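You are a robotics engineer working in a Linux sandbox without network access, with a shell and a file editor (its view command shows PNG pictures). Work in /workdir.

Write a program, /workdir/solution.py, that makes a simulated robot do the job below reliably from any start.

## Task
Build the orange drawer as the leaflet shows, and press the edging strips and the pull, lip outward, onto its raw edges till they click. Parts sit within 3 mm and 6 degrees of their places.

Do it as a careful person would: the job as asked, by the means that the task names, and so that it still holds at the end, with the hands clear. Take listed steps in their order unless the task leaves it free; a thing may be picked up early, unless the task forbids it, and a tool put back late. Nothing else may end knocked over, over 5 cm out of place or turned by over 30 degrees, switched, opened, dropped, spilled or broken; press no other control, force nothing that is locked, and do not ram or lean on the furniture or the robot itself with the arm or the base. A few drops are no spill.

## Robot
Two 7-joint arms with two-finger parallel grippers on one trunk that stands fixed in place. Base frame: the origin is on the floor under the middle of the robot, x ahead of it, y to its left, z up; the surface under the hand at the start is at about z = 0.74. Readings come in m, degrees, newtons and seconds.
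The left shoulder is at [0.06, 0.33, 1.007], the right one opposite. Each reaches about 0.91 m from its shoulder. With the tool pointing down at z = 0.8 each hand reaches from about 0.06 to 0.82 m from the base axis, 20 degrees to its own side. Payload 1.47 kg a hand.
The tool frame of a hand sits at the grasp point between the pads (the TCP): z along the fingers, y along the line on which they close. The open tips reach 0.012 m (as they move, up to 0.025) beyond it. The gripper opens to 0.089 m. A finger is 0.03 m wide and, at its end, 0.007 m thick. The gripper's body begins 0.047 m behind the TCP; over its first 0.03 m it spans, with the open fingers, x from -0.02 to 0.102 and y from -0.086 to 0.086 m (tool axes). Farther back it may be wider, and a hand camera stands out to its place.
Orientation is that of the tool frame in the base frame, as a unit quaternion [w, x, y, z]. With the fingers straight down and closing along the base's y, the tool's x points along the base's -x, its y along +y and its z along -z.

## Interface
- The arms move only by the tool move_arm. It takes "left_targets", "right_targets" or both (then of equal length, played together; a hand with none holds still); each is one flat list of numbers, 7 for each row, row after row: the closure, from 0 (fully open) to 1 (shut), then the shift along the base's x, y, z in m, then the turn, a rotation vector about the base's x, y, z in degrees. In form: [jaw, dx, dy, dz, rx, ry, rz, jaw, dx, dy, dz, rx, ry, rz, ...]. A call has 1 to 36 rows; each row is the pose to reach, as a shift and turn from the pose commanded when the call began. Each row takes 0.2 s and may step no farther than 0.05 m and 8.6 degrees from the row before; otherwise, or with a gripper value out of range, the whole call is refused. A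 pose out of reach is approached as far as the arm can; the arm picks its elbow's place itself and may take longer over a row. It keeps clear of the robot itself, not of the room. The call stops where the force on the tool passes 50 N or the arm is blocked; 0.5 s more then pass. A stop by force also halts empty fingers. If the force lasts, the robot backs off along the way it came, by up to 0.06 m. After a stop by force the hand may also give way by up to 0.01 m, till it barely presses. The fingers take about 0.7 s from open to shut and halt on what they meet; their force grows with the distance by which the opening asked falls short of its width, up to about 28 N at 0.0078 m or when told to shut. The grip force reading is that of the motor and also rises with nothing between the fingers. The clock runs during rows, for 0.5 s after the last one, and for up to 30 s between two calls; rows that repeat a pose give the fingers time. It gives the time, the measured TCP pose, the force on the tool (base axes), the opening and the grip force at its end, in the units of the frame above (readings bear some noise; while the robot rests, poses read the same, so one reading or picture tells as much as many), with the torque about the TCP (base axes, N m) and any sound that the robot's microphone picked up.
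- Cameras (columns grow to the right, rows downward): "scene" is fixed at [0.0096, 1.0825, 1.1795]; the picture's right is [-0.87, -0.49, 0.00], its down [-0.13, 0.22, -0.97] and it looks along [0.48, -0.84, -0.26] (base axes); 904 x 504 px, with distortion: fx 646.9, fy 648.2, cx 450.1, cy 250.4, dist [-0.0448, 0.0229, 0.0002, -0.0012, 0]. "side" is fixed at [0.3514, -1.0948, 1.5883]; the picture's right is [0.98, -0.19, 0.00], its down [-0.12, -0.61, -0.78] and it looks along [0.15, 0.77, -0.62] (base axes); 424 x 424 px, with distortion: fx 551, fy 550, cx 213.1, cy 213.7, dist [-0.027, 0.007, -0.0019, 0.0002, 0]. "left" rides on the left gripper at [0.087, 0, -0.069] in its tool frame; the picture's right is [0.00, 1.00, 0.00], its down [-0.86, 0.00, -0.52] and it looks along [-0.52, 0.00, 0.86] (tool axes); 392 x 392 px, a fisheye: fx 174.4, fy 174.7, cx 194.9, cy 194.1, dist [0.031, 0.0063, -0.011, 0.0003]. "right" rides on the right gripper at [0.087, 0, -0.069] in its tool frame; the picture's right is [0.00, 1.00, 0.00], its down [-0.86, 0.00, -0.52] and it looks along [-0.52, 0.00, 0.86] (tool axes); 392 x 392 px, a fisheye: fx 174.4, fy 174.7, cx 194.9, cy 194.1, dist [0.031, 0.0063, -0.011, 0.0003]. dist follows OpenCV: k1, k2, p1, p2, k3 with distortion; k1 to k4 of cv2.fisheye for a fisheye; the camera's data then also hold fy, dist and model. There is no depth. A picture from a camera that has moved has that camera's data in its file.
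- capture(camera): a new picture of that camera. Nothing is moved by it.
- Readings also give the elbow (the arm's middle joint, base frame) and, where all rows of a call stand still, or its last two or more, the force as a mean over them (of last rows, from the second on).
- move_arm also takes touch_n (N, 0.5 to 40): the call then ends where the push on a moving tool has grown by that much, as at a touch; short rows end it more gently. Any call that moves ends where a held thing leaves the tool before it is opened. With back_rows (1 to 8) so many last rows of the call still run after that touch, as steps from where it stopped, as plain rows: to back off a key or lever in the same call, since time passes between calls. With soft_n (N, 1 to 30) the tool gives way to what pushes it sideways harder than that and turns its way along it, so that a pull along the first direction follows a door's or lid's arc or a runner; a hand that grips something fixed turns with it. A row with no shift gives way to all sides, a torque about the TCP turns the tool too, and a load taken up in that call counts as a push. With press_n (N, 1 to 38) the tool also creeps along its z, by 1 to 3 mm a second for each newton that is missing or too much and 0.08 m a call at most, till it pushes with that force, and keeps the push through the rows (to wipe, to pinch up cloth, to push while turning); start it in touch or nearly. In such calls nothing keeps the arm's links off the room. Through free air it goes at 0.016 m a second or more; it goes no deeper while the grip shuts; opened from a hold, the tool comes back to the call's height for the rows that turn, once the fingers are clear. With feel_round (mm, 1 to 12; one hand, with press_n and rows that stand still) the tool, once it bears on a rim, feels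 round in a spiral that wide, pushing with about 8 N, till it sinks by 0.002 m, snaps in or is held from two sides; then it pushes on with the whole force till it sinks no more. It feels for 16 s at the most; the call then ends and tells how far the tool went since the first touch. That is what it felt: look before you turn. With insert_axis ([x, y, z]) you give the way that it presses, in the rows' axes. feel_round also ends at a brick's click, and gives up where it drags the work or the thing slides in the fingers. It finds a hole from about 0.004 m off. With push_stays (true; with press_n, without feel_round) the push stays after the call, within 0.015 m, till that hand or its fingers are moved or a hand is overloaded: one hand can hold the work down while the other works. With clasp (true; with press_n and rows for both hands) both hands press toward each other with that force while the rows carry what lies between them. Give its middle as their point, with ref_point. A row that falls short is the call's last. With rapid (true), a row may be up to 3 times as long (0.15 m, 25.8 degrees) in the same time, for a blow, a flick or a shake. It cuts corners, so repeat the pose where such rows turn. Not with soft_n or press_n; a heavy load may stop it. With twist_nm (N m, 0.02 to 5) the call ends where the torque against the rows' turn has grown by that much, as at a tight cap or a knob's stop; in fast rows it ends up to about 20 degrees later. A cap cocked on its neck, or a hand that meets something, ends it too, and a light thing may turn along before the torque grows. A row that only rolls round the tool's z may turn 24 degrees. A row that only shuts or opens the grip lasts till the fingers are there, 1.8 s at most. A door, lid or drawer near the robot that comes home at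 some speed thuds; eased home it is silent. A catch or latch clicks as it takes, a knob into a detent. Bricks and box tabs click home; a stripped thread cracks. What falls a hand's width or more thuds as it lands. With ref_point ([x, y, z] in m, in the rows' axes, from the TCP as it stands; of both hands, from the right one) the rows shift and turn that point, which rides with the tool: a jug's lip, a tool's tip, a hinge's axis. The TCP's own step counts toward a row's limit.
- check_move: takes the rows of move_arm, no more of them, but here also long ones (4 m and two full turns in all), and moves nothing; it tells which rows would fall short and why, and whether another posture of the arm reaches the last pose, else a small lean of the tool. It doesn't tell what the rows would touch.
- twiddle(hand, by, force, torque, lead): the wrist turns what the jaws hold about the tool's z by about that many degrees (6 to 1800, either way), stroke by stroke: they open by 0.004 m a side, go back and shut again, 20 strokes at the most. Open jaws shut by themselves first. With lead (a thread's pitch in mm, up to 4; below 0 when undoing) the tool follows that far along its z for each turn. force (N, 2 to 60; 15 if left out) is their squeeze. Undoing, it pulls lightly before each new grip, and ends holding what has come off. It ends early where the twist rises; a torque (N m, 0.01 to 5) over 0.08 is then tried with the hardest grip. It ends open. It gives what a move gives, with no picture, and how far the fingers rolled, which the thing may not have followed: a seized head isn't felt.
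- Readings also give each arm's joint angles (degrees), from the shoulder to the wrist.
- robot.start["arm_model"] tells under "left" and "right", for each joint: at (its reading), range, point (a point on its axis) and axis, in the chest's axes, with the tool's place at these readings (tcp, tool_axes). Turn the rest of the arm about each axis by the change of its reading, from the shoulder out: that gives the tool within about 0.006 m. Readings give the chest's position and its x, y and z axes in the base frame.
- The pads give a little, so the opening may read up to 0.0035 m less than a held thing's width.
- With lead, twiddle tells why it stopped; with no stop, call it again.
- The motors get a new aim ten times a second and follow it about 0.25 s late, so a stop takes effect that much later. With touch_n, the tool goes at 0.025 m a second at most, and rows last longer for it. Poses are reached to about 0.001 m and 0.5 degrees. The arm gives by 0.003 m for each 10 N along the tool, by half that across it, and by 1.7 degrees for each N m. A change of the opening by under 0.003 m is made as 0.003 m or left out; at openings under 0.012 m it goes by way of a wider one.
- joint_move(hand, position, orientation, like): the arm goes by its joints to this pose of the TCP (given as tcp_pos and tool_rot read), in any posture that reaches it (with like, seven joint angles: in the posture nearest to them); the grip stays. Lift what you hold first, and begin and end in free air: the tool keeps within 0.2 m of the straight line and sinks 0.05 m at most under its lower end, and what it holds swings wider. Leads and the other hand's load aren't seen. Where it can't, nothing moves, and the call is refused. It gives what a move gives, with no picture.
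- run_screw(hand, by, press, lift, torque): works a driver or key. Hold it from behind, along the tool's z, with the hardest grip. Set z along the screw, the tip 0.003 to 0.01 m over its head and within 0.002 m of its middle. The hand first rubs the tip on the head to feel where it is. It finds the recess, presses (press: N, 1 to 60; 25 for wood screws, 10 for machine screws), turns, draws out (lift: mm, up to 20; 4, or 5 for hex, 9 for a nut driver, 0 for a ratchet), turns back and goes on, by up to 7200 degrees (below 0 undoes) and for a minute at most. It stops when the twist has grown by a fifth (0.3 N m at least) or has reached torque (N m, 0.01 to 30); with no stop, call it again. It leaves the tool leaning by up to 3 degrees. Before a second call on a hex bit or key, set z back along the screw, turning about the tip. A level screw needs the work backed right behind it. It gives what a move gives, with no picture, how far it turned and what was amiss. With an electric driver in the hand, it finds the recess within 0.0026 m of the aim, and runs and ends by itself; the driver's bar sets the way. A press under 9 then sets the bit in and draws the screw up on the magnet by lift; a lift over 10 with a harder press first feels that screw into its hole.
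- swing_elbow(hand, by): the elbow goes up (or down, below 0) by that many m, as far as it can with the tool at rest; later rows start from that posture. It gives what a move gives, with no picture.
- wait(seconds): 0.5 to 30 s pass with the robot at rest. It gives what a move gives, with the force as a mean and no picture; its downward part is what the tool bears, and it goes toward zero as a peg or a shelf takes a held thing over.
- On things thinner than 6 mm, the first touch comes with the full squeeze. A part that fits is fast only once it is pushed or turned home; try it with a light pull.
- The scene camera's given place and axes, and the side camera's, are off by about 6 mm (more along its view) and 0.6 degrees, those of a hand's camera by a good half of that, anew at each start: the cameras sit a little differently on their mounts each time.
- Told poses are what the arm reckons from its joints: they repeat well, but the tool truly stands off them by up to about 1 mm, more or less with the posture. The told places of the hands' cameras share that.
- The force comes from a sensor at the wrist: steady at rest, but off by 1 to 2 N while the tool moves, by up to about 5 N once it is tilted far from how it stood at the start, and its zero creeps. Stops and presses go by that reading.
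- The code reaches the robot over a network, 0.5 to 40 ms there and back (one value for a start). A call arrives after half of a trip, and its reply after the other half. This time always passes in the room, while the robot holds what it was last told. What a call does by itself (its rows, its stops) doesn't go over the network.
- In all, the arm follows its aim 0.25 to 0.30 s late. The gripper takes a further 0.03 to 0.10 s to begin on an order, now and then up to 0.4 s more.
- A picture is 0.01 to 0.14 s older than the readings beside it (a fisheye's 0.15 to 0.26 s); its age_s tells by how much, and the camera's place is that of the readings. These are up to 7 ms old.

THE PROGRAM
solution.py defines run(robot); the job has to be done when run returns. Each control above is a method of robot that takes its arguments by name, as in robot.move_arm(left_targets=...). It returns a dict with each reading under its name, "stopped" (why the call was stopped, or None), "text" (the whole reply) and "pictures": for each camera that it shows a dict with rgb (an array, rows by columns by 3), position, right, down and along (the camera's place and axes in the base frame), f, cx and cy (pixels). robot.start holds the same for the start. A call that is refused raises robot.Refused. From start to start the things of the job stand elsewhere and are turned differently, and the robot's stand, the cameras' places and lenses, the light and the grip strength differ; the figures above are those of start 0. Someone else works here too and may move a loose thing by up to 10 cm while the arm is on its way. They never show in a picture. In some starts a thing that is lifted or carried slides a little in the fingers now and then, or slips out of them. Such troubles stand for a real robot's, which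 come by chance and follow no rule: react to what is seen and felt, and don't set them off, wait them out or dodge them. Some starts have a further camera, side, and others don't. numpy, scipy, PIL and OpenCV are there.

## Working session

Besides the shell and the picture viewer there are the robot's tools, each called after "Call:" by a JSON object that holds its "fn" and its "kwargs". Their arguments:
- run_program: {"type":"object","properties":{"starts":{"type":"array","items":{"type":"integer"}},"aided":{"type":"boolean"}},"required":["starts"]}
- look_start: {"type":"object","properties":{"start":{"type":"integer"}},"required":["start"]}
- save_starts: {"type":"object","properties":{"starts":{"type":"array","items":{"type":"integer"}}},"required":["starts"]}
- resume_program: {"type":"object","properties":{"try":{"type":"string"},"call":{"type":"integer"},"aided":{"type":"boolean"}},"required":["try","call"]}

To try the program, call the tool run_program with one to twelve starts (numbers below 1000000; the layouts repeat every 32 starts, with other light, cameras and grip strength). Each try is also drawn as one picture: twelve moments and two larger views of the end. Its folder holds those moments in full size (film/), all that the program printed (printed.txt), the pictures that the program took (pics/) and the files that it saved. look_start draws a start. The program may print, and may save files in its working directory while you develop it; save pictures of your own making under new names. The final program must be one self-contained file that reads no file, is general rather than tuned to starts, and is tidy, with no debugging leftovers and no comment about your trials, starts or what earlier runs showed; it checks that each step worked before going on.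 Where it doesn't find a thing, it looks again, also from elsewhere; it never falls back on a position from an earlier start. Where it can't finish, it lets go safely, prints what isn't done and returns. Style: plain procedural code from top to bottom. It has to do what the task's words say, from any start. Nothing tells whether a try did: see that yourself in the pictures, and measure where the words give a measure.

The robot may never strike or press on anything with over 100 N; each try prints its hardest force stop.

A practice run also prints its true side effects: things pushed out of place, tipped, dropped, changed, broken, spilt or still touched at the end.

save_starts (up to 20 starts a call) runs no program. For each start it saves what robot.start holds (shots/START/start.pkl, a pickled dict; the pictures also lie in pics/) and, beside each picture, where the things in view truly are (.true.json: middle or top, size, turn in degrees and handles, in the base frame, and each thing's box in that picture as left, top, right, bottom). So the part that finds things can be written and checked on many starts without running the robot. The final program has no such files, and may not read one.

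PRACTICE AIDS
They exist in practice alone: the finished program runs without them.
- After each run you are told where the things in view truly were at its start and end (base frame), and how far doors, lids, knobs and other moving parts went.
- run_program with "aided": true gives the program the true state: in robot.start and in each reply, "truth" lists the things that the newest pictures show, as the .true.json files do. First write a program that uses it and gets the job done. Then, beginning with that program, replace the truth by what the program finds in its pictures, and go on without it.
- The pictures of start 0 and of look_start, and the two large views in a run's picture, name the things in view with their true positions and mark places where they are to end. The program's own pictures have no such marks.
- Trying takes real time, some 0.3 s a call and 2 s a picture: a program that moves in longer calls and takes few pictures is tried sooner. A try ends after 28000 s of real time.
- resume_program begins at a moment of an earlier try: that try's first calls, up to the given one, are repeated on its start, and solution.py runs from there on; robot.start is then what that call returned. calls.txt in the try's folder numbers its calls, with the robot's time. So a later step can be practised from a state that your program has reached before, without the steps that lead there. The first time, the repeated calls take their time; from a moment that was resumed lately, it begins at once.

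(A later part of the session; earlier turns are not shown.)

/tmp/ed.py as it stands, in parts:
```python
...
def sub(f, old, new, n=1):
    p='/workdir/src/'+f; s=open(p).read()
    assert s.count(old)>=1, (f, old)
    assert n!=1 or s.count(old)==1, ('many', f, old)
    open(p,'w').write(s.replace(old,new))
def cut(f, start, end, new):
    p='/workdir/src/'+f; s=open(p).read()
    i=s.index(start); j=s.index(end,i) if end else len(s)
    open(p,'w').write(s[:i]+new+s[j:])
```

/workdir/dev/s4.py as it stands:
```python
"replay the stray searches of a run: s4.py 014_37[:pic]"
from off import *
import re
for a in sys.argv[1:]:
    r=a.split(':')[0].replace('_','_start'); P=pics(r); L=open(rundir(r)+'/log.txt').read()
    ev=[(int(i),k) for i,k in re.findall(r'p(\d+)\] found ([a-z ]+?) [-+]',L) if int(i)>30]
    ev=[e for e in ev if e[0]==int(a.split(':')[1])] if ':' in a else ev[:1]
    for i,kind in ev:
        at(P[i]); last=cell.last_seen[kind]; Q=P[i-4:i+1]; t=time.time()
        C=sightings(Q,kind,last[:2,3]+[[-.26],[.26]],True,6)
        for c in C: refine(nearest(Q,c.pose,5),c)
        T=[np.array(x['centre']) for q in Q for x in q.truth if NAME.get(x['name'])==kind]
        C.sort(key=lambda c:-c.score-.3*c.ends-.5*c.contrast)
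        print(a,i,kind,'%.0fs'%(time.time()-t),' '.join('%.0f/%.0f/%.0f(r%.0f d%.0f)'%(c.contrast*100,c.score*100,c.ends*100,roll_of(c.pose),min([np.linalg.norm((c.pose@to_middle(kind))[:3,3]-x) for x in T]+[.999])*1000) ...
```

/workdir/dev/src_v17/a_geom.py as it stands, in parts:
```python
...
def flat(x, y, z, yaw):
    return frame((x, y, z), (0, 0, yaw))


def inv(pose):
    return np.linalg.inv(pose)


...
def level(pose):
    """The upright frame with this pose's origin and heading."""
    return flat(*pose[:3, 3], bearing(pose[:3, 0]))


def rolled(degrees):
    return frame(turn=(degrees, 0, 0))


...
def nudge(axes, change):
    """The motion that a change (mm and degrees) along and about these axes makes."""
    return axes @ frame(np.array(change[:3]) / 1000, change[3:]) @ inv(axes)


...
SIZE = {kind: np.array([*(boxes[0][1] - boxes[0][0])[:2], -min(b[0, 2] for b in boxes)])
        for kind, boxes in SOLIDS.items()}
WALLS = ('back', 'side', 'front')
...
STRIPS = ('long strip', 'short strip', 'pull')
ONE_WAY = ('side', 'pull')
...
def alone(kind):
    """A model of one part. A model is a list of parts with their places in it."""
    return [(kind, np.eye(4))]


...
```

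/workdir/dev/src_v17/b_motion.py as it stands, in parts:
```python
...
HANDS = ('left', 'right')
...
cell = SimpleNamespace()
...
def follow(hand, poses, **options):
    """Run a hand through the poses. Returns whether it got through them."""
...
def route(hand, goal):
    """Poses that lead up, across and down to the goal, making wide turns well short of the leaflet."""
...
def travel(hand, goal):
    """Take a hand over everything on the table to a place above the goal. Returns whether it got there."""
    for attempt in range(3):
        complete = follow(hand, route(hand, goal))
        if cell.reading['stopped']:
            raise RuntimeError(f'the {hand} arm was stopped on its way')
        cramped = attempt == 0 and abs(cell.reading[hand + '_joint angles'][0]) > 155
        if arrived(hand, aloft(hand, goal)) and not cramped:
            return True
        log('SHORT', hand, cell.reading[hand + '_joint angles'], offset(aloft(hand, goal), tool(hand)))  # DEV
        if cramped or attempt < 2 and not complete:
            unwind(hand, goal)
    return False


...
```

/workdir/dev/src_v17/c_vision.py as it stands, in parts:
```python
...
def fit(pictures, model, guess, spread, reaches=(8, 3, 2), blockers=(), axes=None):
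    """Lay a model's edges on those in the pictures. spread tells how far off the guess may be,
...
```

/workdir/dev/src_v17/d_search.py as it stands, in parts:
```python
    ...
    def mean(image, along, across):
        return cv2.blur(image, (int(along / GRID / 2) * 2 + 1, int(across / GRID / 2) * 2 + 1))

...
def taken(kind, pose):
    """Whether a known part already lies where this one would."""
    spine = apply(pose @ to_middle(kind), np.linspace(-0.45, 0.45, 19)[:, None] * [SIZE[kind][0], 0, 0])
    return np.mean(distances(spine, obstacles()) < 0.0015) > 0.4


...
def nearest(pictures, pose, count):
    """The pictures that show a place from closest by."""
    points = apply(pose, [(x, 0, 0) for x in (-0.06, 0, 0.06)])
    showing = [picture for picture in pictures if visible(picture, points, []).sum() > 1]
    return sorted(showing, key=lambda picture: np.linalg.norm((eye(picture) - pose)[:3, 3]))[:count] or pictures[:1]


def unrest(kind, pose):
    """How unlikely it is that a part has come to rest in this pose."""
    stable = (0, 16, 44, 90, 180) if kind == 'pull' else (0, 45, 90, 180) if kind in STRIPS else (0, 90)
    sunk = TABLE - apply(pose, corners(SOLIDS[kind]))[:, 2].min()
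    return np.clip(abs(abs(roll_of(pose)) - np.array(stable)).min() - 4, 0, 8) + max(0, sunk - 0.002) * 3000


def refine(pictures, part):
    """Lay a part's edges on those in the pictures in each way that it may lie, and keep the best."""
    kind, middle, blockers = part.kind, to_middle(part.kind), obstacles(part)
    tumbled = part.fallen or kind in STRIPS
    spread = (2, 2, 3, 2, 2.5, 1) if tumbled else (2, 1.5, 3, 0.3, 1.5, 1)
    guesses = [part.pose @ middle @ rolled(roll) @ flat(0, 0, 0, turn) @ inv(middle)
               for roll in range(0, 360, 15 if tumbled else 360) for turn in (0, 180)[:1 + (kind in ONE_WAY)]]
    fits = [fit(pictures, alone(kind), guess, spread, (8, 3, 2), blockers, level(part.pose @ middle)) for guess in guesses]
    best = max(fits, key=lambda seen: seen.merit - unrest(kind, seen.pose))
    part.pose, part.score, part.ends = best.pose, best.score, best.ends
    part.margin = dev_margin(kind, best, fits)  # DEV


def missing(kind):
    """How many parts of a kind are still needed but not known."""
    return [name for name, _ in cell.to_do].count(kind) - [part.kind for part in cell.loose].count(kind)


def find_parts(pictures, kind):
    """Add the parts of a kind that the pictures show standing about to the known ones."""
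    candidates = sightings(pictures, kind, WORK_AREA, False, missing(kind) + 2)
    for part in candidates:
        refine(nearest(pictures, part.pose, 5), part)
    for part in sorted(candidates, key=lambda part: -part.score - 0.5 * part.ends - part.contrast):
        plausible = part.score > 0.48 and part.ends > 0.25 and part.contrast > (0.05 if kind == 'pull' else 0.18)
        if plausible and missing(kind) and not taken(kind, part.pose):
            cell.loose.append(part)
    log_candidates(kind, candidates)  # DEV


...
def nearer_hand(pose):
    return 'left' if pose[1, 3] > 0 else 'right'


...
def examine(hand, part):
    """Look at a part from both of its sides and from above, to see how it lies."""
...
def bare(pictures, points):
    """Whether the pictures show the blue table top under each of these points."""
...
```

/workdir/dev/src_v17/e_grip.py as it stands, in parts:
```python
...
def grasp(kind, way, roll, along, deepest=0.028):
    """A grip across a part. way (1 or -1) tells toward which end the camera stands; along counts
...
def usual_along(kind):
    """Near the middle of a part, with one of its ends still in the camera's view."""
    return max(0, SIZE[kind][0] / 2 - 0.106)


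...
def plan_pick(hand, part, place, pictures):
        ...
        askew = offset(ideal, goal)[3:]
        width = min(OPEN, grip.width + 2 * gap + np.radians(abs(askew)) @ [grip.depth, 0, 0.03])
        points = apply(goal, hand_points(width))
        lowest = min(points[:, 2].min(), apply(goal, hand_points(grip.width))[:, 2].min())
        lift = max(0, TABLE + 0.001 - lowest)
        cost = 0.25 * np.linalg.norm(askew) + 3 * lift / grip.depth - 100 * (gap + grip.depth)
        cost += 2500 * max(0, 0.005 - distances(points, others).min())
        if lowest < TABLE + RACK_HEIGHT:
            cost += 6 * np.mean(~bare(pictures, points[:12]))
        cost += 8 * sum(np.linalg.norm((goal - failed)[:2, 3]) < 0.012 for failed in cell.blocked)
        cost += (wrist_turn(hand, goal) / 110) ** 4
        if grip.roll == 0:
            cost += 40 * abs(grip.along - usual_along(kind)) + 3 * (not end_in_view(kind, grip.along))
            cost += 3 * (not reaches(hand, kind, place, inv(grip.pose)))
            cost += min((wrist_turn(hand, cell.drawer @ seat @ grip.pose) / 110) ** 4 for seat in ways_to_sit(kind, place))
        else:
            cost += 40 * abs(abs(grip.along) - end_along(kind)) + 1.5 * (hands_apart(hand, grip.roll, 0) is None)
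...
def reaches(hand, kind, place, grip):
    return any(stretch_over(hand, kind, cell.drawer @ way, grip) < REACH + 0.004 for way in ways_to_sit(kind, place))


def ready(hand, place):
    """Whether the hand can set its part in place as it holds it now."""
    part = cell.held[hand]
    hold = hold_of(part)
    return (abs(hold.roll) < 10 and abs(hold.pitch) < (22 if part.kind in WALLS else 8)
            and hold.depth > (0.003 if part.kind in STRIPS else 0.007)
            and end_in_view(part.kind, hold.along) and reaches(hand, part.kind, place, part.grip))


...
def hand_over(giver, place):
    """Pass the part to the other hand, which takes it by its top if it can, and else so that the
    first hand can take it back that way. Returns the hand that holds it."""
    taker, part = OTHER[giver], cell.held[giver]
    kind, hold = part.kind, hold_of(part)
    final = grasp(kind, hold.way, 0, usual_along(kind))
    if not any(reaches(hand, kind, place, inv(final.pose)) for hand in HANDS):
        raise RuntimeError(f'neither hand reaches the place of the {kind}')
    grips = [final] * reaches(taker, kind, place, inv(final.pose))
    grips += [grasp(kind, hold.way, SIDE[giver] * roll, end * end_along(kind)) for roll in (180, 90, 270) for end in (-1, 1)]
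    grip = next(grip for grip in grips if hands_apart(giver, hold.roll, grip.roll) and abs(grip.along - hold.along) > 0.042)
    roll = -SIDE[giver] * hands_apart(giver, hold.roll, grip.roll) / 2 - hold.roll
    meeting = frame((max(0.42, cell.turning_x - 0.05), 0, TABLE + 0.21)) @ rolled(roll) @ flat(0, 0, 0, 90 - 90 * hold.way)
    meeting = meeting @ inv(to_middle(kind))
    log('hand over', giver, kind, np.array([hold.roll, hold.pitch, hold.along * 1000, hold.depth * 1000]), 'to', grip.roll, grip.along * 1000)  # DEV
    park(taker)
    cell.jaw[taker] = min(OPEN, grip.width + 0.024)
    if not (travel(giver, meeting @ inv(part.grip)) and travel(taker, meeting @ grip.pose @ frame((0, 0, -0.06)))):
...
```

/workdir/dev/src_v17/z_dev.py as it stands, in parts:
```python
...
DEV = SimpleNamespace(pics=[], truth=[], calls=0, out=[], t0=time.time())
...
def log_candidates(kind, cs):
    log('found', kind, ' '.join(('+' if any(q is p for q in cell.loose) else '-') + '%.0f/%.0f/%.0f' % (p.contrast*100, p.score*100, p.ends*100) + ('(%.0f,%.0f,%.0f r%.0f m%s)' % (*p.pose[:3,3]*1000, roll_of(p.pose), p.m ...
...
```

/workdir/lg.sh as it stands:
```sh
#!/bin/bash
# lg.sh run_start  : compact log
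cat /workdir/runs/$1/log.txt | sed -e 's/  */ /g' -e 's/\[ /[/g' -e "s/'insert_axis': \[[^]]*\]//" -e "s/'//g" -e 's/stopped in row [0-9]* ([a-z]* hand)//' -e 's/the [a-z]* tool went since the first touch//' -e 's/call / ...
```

View /workdir/v/a.png

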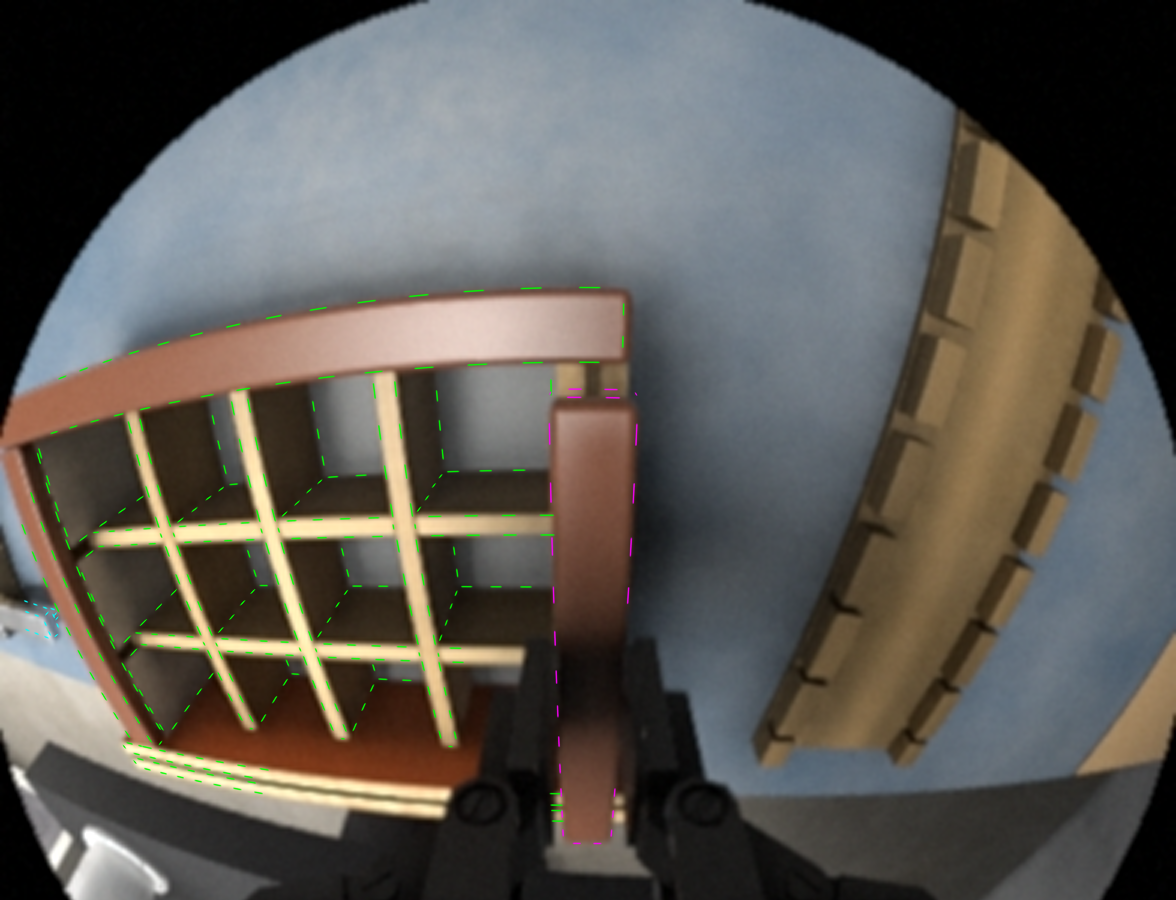

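```bash
cd /workdir && ./lg.sh 017_start42 | sed -n '/pick left front/,/pushed/p' | grep -E "held|drawer|stage|pushed" | cut -c1-90; ./lg.sh 014_start21 | sed -n '/pick left back/,/pushed/p' | grep -E "held|drawer|stage|pushed" | cut -c1-90;  ./lg.sh 017_start37 | sed -n '/^\[16[5-9]/,/pushed/p' | grep -E "held|drawer|stage|pushed" | cut -c1-90
```

```text
[180 p48] held 0.83 0.71 [-1.94 0.1 0.63 -0.01 -0.13 0.49]
[180 p48] drawer 0.84 0.83 [-1.95 -0.66 0.07 0.21]
[183 p49] held 0.84 0.74 [0.04 -0.02 -0.12 0. -0.05 -0.01]
[183 p49] drawer 0.85 0.84 [0.77 1.03 0.21 0.2 ]
[184 p49] stage 14.0 False [0.03 -0.43 0.21 0.04]
[185 p49] stage 0.0 False [0.34 -0.15 10.71 0.04]
[187 p49] stage 0.0 True [-0.16 -0.22 9.31 0.03]
[189 p49] stage 0.0 True [0.01 -0.93 8.11 -0.04]
[191 p49] stage 0.0 True [-1.46 -2.27 5.01 0.11]
[193 p50] held 0.84 0.77 [0.04 0.26 0.25 0.01 0.19 -0.78]
[193 p50] drawer 0.84 0.83 [-3.05 -2.49 -0.41 1.1 ]
[196 p51] held 0.84 0.73 [-0.47 0.01 2.94 -0. -1.25 0. ]
[196 p51] drawer 0.85 0.84 [-0.79 -1.34 0.38 0.13]
[197 p51] stage 14.0 False [-0.45 -0.03 0.29 -0.02]
[198 p51] stage 0.0 False [-0.65 -0.02 12.49 -0.08]
[200 p51] stage 0.0 True [0.45 -0.18 3.99 0.11]
[202 p51] stage 0.0 True [-0.7 -0.92 3.59 -0.06]
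[204 p51] stage 0.0 True [-1.33 -1.59 3.19 -0.18]
[208 p53] held 0.59 0.81 [0.25 0.16 3.33 -0.1 -0.28 0.32]
[211 p55] held 0.82 0.79 [-0.37 -0.06 -0.98 1.13 0.31 0.49]
[220 p57] held 0.84 0.83 [1.77 -0.18 -0.95 0.46 -0.97 0.32]
[223 p59] held 0.83 0.81 [0.01 -0.31 -0.02 0.62 0.13 0.08]
[230 p60] held 0.82 0.76 [-0.49 0.29 1.64 0. 0.67 -0.29]
[230 p60] drawer 0.75 0.76 [-0.88 -3.11 -0.67 -0.41]
[233 p61] held 0.82 0.73 [0. -0.06 0.18 0. 0.1 0.05]
[233 p61] drawer 0.82 0.79 [-0.16 -0.18 0.64 0.21]
[234 p61] stage 14.0 False [-0.29 0.84 -0.91 -0.11]
[235 p61] stage 0.0 False [-0.22 0.24 1.99 -0.19]
[236 p61] pushed -0.91 False
[85 p31] held 0.8 0.7 [-0.98 0.61 0.8 0. -0.4 -0.08]
[85 p31] drawer 0.79 [0.08 0.03 0.31 -0.7 ]
[88 p32] held 0.82 0.72 [-0.19 -0.04 -0.68 0. -0.26 0.02]
[88 p32] drawer 0.82 [-0.15 0.04 0.26 0.5 ]
[89 p32] stage 14.0 False [-0.88 0.37 0.08 0.12]
[90 p32] stage 0.0 False [-0.11 0.16 9.88 0.12]
[92 p32] stage 0.0 True [-0.16 -0.03 8.38 0.12]
[94 p32] stage 0.0 True [0.14 -0.84 6.38 0.12]
[96 p32] stage 0.0 True [-0.13 -1.49 3.58 0.12]
[98 p33] held 0.78 0.67 [0.05 -0.03 0.26 -0. -0.03 0.01]
[98 p33] drawer 0.78 [0.47 2.21 -0.38 0.24]
[101 p34] held 0.81 0.73 [-0.08 -0.01 -0.46 0. -0.19 0. ]
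[101 p34] drawer 0.81 [-0.38 -0.25 0.16 -0.06]
[102 p34] stage 14.0 False [-0.55 0.58 -0.19 -0.08]
[103 p34] stage 0.0 False [-0.51 0.37 10.01 -0.08]
[105 p34] stage 0.0 True [-0.46 0.56 2.21 -0.08]
[106 p34] pushed 0.81 False
[168 p51] held 0.69 0.41 [-0.41 -0.42 1.63 -0.02 -0.39 0. ]
[168 p51] drawer 0.78 0.77 [-0.2 -2.31 -0.21 -0.4 ]
[171 p52] held 0.7 0.41 [0.1 0.04 -0.16 -0. 0.14 -0.03]
[171 p52] drawer 0.76 0.77 [0.71 1. 0.45 0.04]
[172 p52] stage 14.0 False [0.11 -0.23 -0.41 -0.14]
[173 p52] stage 0.0 False [0.34 -0.04 12.09 -0.14]
[175 p52] stage 0.0 True [0.16 -1.09 11.79 0.21]
[177 p52] stage 0.0 True [-0.33 -0.32 10.09 0.21]
[179 p52] stage 0.0 True [0.49 -1.98 6.69 0.11]
[181 p53] held 0.77 0.66 [0.49 0.69 -0.19 -0.07 0.02 -0.3 ]
[181 p53] drawer 0.8 0.81 [-3.2 -5.48 -0.04 0.23]
[184 p54] held 0.83 0.82 [0.04 0.05 -0.05 -0.03 0.01 -0.02]
[184 p54] drawer 0.8 0.78 [-0.01 2.24 0.52 0.31]
[185 p54] stage 14.0 False [-0.7 -0.24 0.37 -0.11]
[186 p54] stage 0.0 False [-0.47 -0.05 7.67 -0.11]
[188 p54] stage 0.0 True [-0.2 -0.22 -0.13 -0.1 ]
[189 p54] pushed -0.43 False
```

```bash
cd /workdir/dev && export OMP_NUM_THREADS=1 && python3 - <<'E'
from ed import *
sub('d_search.py', '''    guesses = [part.pose @ middle @ rolled(roll) @ flat(0, 0, 0, turn) @ inv(middle)
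               for roll in range(0, 360, 15 if tumbled else 360) for turn in (0, 180)[:1 + (kind in ONE_WAY)]]
    fits = [fit(pictures, alone(kind), guess, spread, (8, 3, 2), blockers, level(part.pose @ middle)) for guess in guesses]
''', '''    lifts, rolls = ((0, -10, 10), range(0, 360, 15)) if tumbled else ([0], [0])
    pitches = (0, -10, 10) if part.fallen else [0]
    turns = (0, 180) if kind in ONE_WAY else [0]
    axes, fits = level(part.pose @ middle), []
    for lift, pitch, roll, turn in product(lifts, pitches, rolls, turns):
        guess = nudge(axes, [0, 0, lift, 0, pitch, 0]) @ part.pose @ middle @ rolled(roll) @ flat(0, 0, 0, turn)
        fits.append(fit(pictures, alone(kind), guess @ inv(middle), spread, (8, 3, 2), blockers, axes))
''')
sub('b_motion.py', "        if cell.reading['stopped']:\n            raise RuntimeError(f'the {hand} arm was", "        if cell.reading['stopped'] and 'left the tool' not in cell.reading['stopped']:\n            raise RuntimeError(f'the {hand} arm was")
sub('b_motion.py', "        complete = follow(hand, route(hand, goal))\n", "        follow(hand, route(hand, goal))\n")
sub('b_motion.py', "        if cramped or attempt < 2 and not complete:", "        if cramped or attempt < 2 and 'out of reach' in cell.reading['text']:")
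sub('e_grip.py', "cost += 6 * np.mean(~bare(pictures, points[:12]))", "cost += 10 * np.mean(~bare(pictures, points[:18]))")
sub('e_grip.py', '''    """Near the middle of a part, with one of its ends still in the camera's view."""
    return max(0, SIZE[kind][0] / 2 - 0.106)
''', '''    """Near the middle of a part, with one of its ends in the camera's view, a strip's as a single edge."""
    return max(-0.018 if kind in STRIPS else 0, SIZE[kind][0] / 2 - 0.106)
''')
sub('e_grip.py', '''    final = grasp(kind, hold.way, 0, usual_along(kind))
    if not any(reaches(hand, kind, place, inv(final.pose)) for hand in HANDS):
        raise RuntimeError(f'neither hand reaches the place of the {kind}')
    grips = [final] * reaches(taker, kind, place, inv(final.pose))
''', '''    grips = [grasp(kind, hold.way, 0, usual_along(kind) + farther) for farther in (0, 0.018)]
    if not any(reaches(hand, kind, place, inv(grips[0].pose)) for hand in HANDS):
        raise RuntimeError(f'neither hand reaches the place of the {kind}')
    grips = [grip for grip in grips if reaches(taker, kind, place, inv(grip.pose))]
''')
E
(python3 s4.py 014_37 013_39 013_19 017_22 017_34 & python3 s4.py 014_60 013_32 017_19:130 017_33 014_42:135; wait); ../lg.sh 017_start22 | grep -B3 -A5 "TROUBLE.*slipped" | cut -c1-150;  ../lg.sh 017_start19 | grep -B3 -A5 "TROUBLE.*slipped" | cut -c1-150
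```

```text
014_37 56 side 56s 40/76/67(r-88 d1) 39/77/65(r-89 d1) 37/77/67(r-90 d1) 34/76/65(r-88 d1)
013_39 35 back 20s 37/83/60(r0 d1) 22/59/28(r-159 d228) 27/47/16(r-6 d165) 23/45/12(r-75 d262)
013_19 65 long divider 27s 27/62/51(r-1 d1) 28/56/42(r2 d216) 25/44/64(r-137 d317) 25/44/52(r137 d297)
017_22 41 long strip 20s 35/68/69(r-41 d1) 3/63/0(r-87 d302) 3/47/40(r45 d245) 2/50/25(r45 d256)
017_34 103 short strip 25s 33/64/64(r-1 d1) 28/67/58(r-11 d3) 12/77/30(r3 d153) 12/58/86(r-0 d256)
014_60 68 long divider 25s 57/87/72(r-90 d1) 44/87/73(r-91 d1) 40/74/30(r1 d26) 32/46/51(r138 d261)
013_32 46 side 32s 30/72/37(r0 d6) 32/55/68(r-43 d130) 18/63/40(r82 d327) 17/53/42(r92 d310)
017_19:130 130 short strip 23s 26/64/68(r-0 d4) 27/76/0(r1 d23) 9/60/25(r67 d103) 13/44/44(r-2 d7)
017_33 40 back 24s 29/87/79(r-1 d1) 16/60/52(r-174 d157) 12/61/34(r119 d291) 20/44/21(r162 d109)
014_42:135 135 pull 68s 22/60/79(r-35 d7) 10/25/15(r45 d95) 3/3/11(r-46 d175) 3/3/10(r1 d239)
[409 p101] drawer 0.72 0.72 [-1.01 -1.24 0.13 0.09]
[409 p101] hand over right short divider [-0.1 -0.06 0.18 6.82] to -180 -54.3
[410 p101] right {} [542.2 4. 929.6] [-0.1, 0.2, 0.1] [-0.04, -0.04, -0.02] 0.0 : the held thing left the tool; the commanded pose is now the measured
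[410 p101] TROUBLE the short divider slipped out of the fingers
[416 p104] drawer [502.42 108.02 757.07 0.7 -0.17 -75.63] [0.29 0.35 0.6 0.6 0.6 0.37 0.29 0.2 0.21 0.2 0.2 0.19]
[427 p109] found short divider -57/51/19(531,36,804 r88 m8) -32/35/41(522,76,803 r-35 m3) -30/40/50(483,131,809 r-92 m1) -27/44/49(473,137,848 r13 m1)
[437 p114] examined short divider 0.17 0.16 roll -33.86 margin 4
[447 p119] examined short divider 0.73 0.74 roll 90.87 margin 35
[458 p124] examined short divider 0.54 0.58 roll 88.77 margin 20
[626 p154] left {touch_n: 2.5} [459.2 -81.5 855.7] [-0.6, -0.3, -0.9] [0.01, -0.07, 0.01] 30.7 
[626 p154] stage 13.0 False [0.33 0.09 0.61 0.16]
[627 p154] left {touch_n: 2.5} [460.5 -80.5 849.7] [-0.4, -0.3, 0.0] [0.04, -0.04, 0.0] 0.0 heard: snap | : the held thing left the tool; the commande
[627 p154] TROUBLE the pull slipped out of the fingers
[634 p157] drawer [543.06 -58.86 755.91 -0.04 -0.39 -81.17] [0.23 0.32 0.67 0.67 0.67 0.33 0.24 0.12 0.12 0.12 0.19 0.21]
[638 p157] left {touch_n: 6} [465.8 -71. 875. ] [-0.6, -0.2, 0.1] [0.0, -0.08, 0.01] 0.0 
[639 p157] left {touch_n: 4} [465.9 -70.6 847.4] [-0.8, 0.1, 0.6] [0.0, -0.09, 0.01] 0.0 : TOUCH
[640 p157] left {press_n: 28, } [466.1 -70.4 847.2] [-3.3, 1.5, 30.3] [0.36, 0.08, 0.02] 0.0 
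[643 p157] left {touch_n: 4} [455.7 -1.3 847.2] [-1.0, -0.5, 0.8] [0.0, -0.11, 0.01] 0.0 : TOUCH
```

```bash
cd /workdir/dev && export OMP_NUM_THREADS=1 && python3 - <<'E'
from ed import *
sub('d_search.py', "key=lambda seen: seen.merit - unrest(kind, seen.pose))", "key=lambda seen: seen.merit + 12 * seen.ends - unrest(kind, seen.pose))")
sub('d_search.py', "    for part in sorted(candidates, key=lambda part: -part.score - 0.5 * part.ends - part.contrast):", "    for part in ranked(pictures, candidates):")
sub('d_search.py', """missing(kind) + 2)
    for part in candidates:
        refine(nearest(pictures, part.pose, 5), part)
""", "missing(kind) + 2)\n")
sub('d_search.py', '''def missing(kind):''', '''def ranked(pictures, candidates):
    """The candidates for a part, refined, with the most convincing first."""
    for part in candidates:
        refine(nearest(pictures, part.pose, 5), part)
    return sorted(candidates, key=lambda part: -part.score - 0.5 * part.ends - part.contrast)


def missing(kind):''')
cut('d_search.py', '''    for part in candidates:
        refine(nearest(pictures, part.pose, 5), part)
    log_candidates''', "                cell.loose.append(part)\n                return True", '''    for part in ranked(pictures, candidates)[:4]:
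        log_candidates(kind, [part])  # DEV
        if part.score > 0.42 and not taken(kind, part.pose):
            examine(nearer_hand(part.pose), part)
            if part.score > 0.56 and part.score + 0.5 * part.ends > 0.8 and not taken(kind, part.pose):
''')
sub('e_grip.py', '''    return (abs(hold.roll) < 10 and abs(hold.pitch) < (22 if part.kind in WALLS else 8)
            and hold.depth > (0.003 if part.kind in STRIPS else 0.007)
''', '''    if part.grasp.roll == 0 and hold.depth < 0.003:
        raise RuntimeError(f'the {part.kind} is about to slip')
    return (abs(hold.roll) < 10 and abs(hold.pitch) < (22 if part.kind in WALLS else 8)
''')
E
sed -i 's/-c.score-.3\*c.ends-.5\*c.contrast/-c.score-.5*c.ends-c.contrast/' s4.py; (python3 s4.py 013_60 017_22:109 017_34 & python3 s4.py 013_32 017_19:130 014_42; wait); cat ../runs/01[47]_*/log.txt | grep examined | sed 's/.*examined //; s/ roll.*//' | awk '{print $(NF-1)+0.5*$NF, $0}' | sort -n | awk '$1>0.7 && $1<0.9' | tr '\n' ';'; cd ..; ./mk.sh
```

```text
013_60 57 long divider 18s 19/69/59(r151 d274) 21/67/53(r-39 d274) 22/66/39(r92 d63) 23/68/30(r-179 d17)
017_22:109 109 short divider 16s 57/69/66(r90 d1) 32/66/63(r90 d1) 25/64/72(r-36 d169) 27/54/44(r4 d50)
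017_34 103 short strip 24s 33/64/64(r-1 d1) 28/67/58(r-11 d3) 12/58/86(r-0 d256) 16/66/64(r-93 d263)
013_32 46 side 28s 32/55/68(r-43 d130) 30/72/37(r0 d6) 18/56/58(r90 d330) 17/53/42(r92 d310)
017_19:130 130 short strip 20s 26/64/68(r-0 d4) 27/63/61(r45 d22) 13/46/66(r-7 d6) 9/45/53(r91 d107)
014_42 88 short strip 23s 40/80/71(r-2 d3) 41/75/73(r-0 d2) 23/81/73(r1 d236) 21/46/27(r-41 d196)
0.745 side 0.63 0.23;0.765 long strip 0.67 0.19;0.825 side 0.61 0.43;0.83 long strip 0.63 0.4;0.83 short divider 0.54 0.58;0.865 pull 0.6 0.53;0.875 pull 0.59 0.57;0.875 short strip 0.66 0.43;
```

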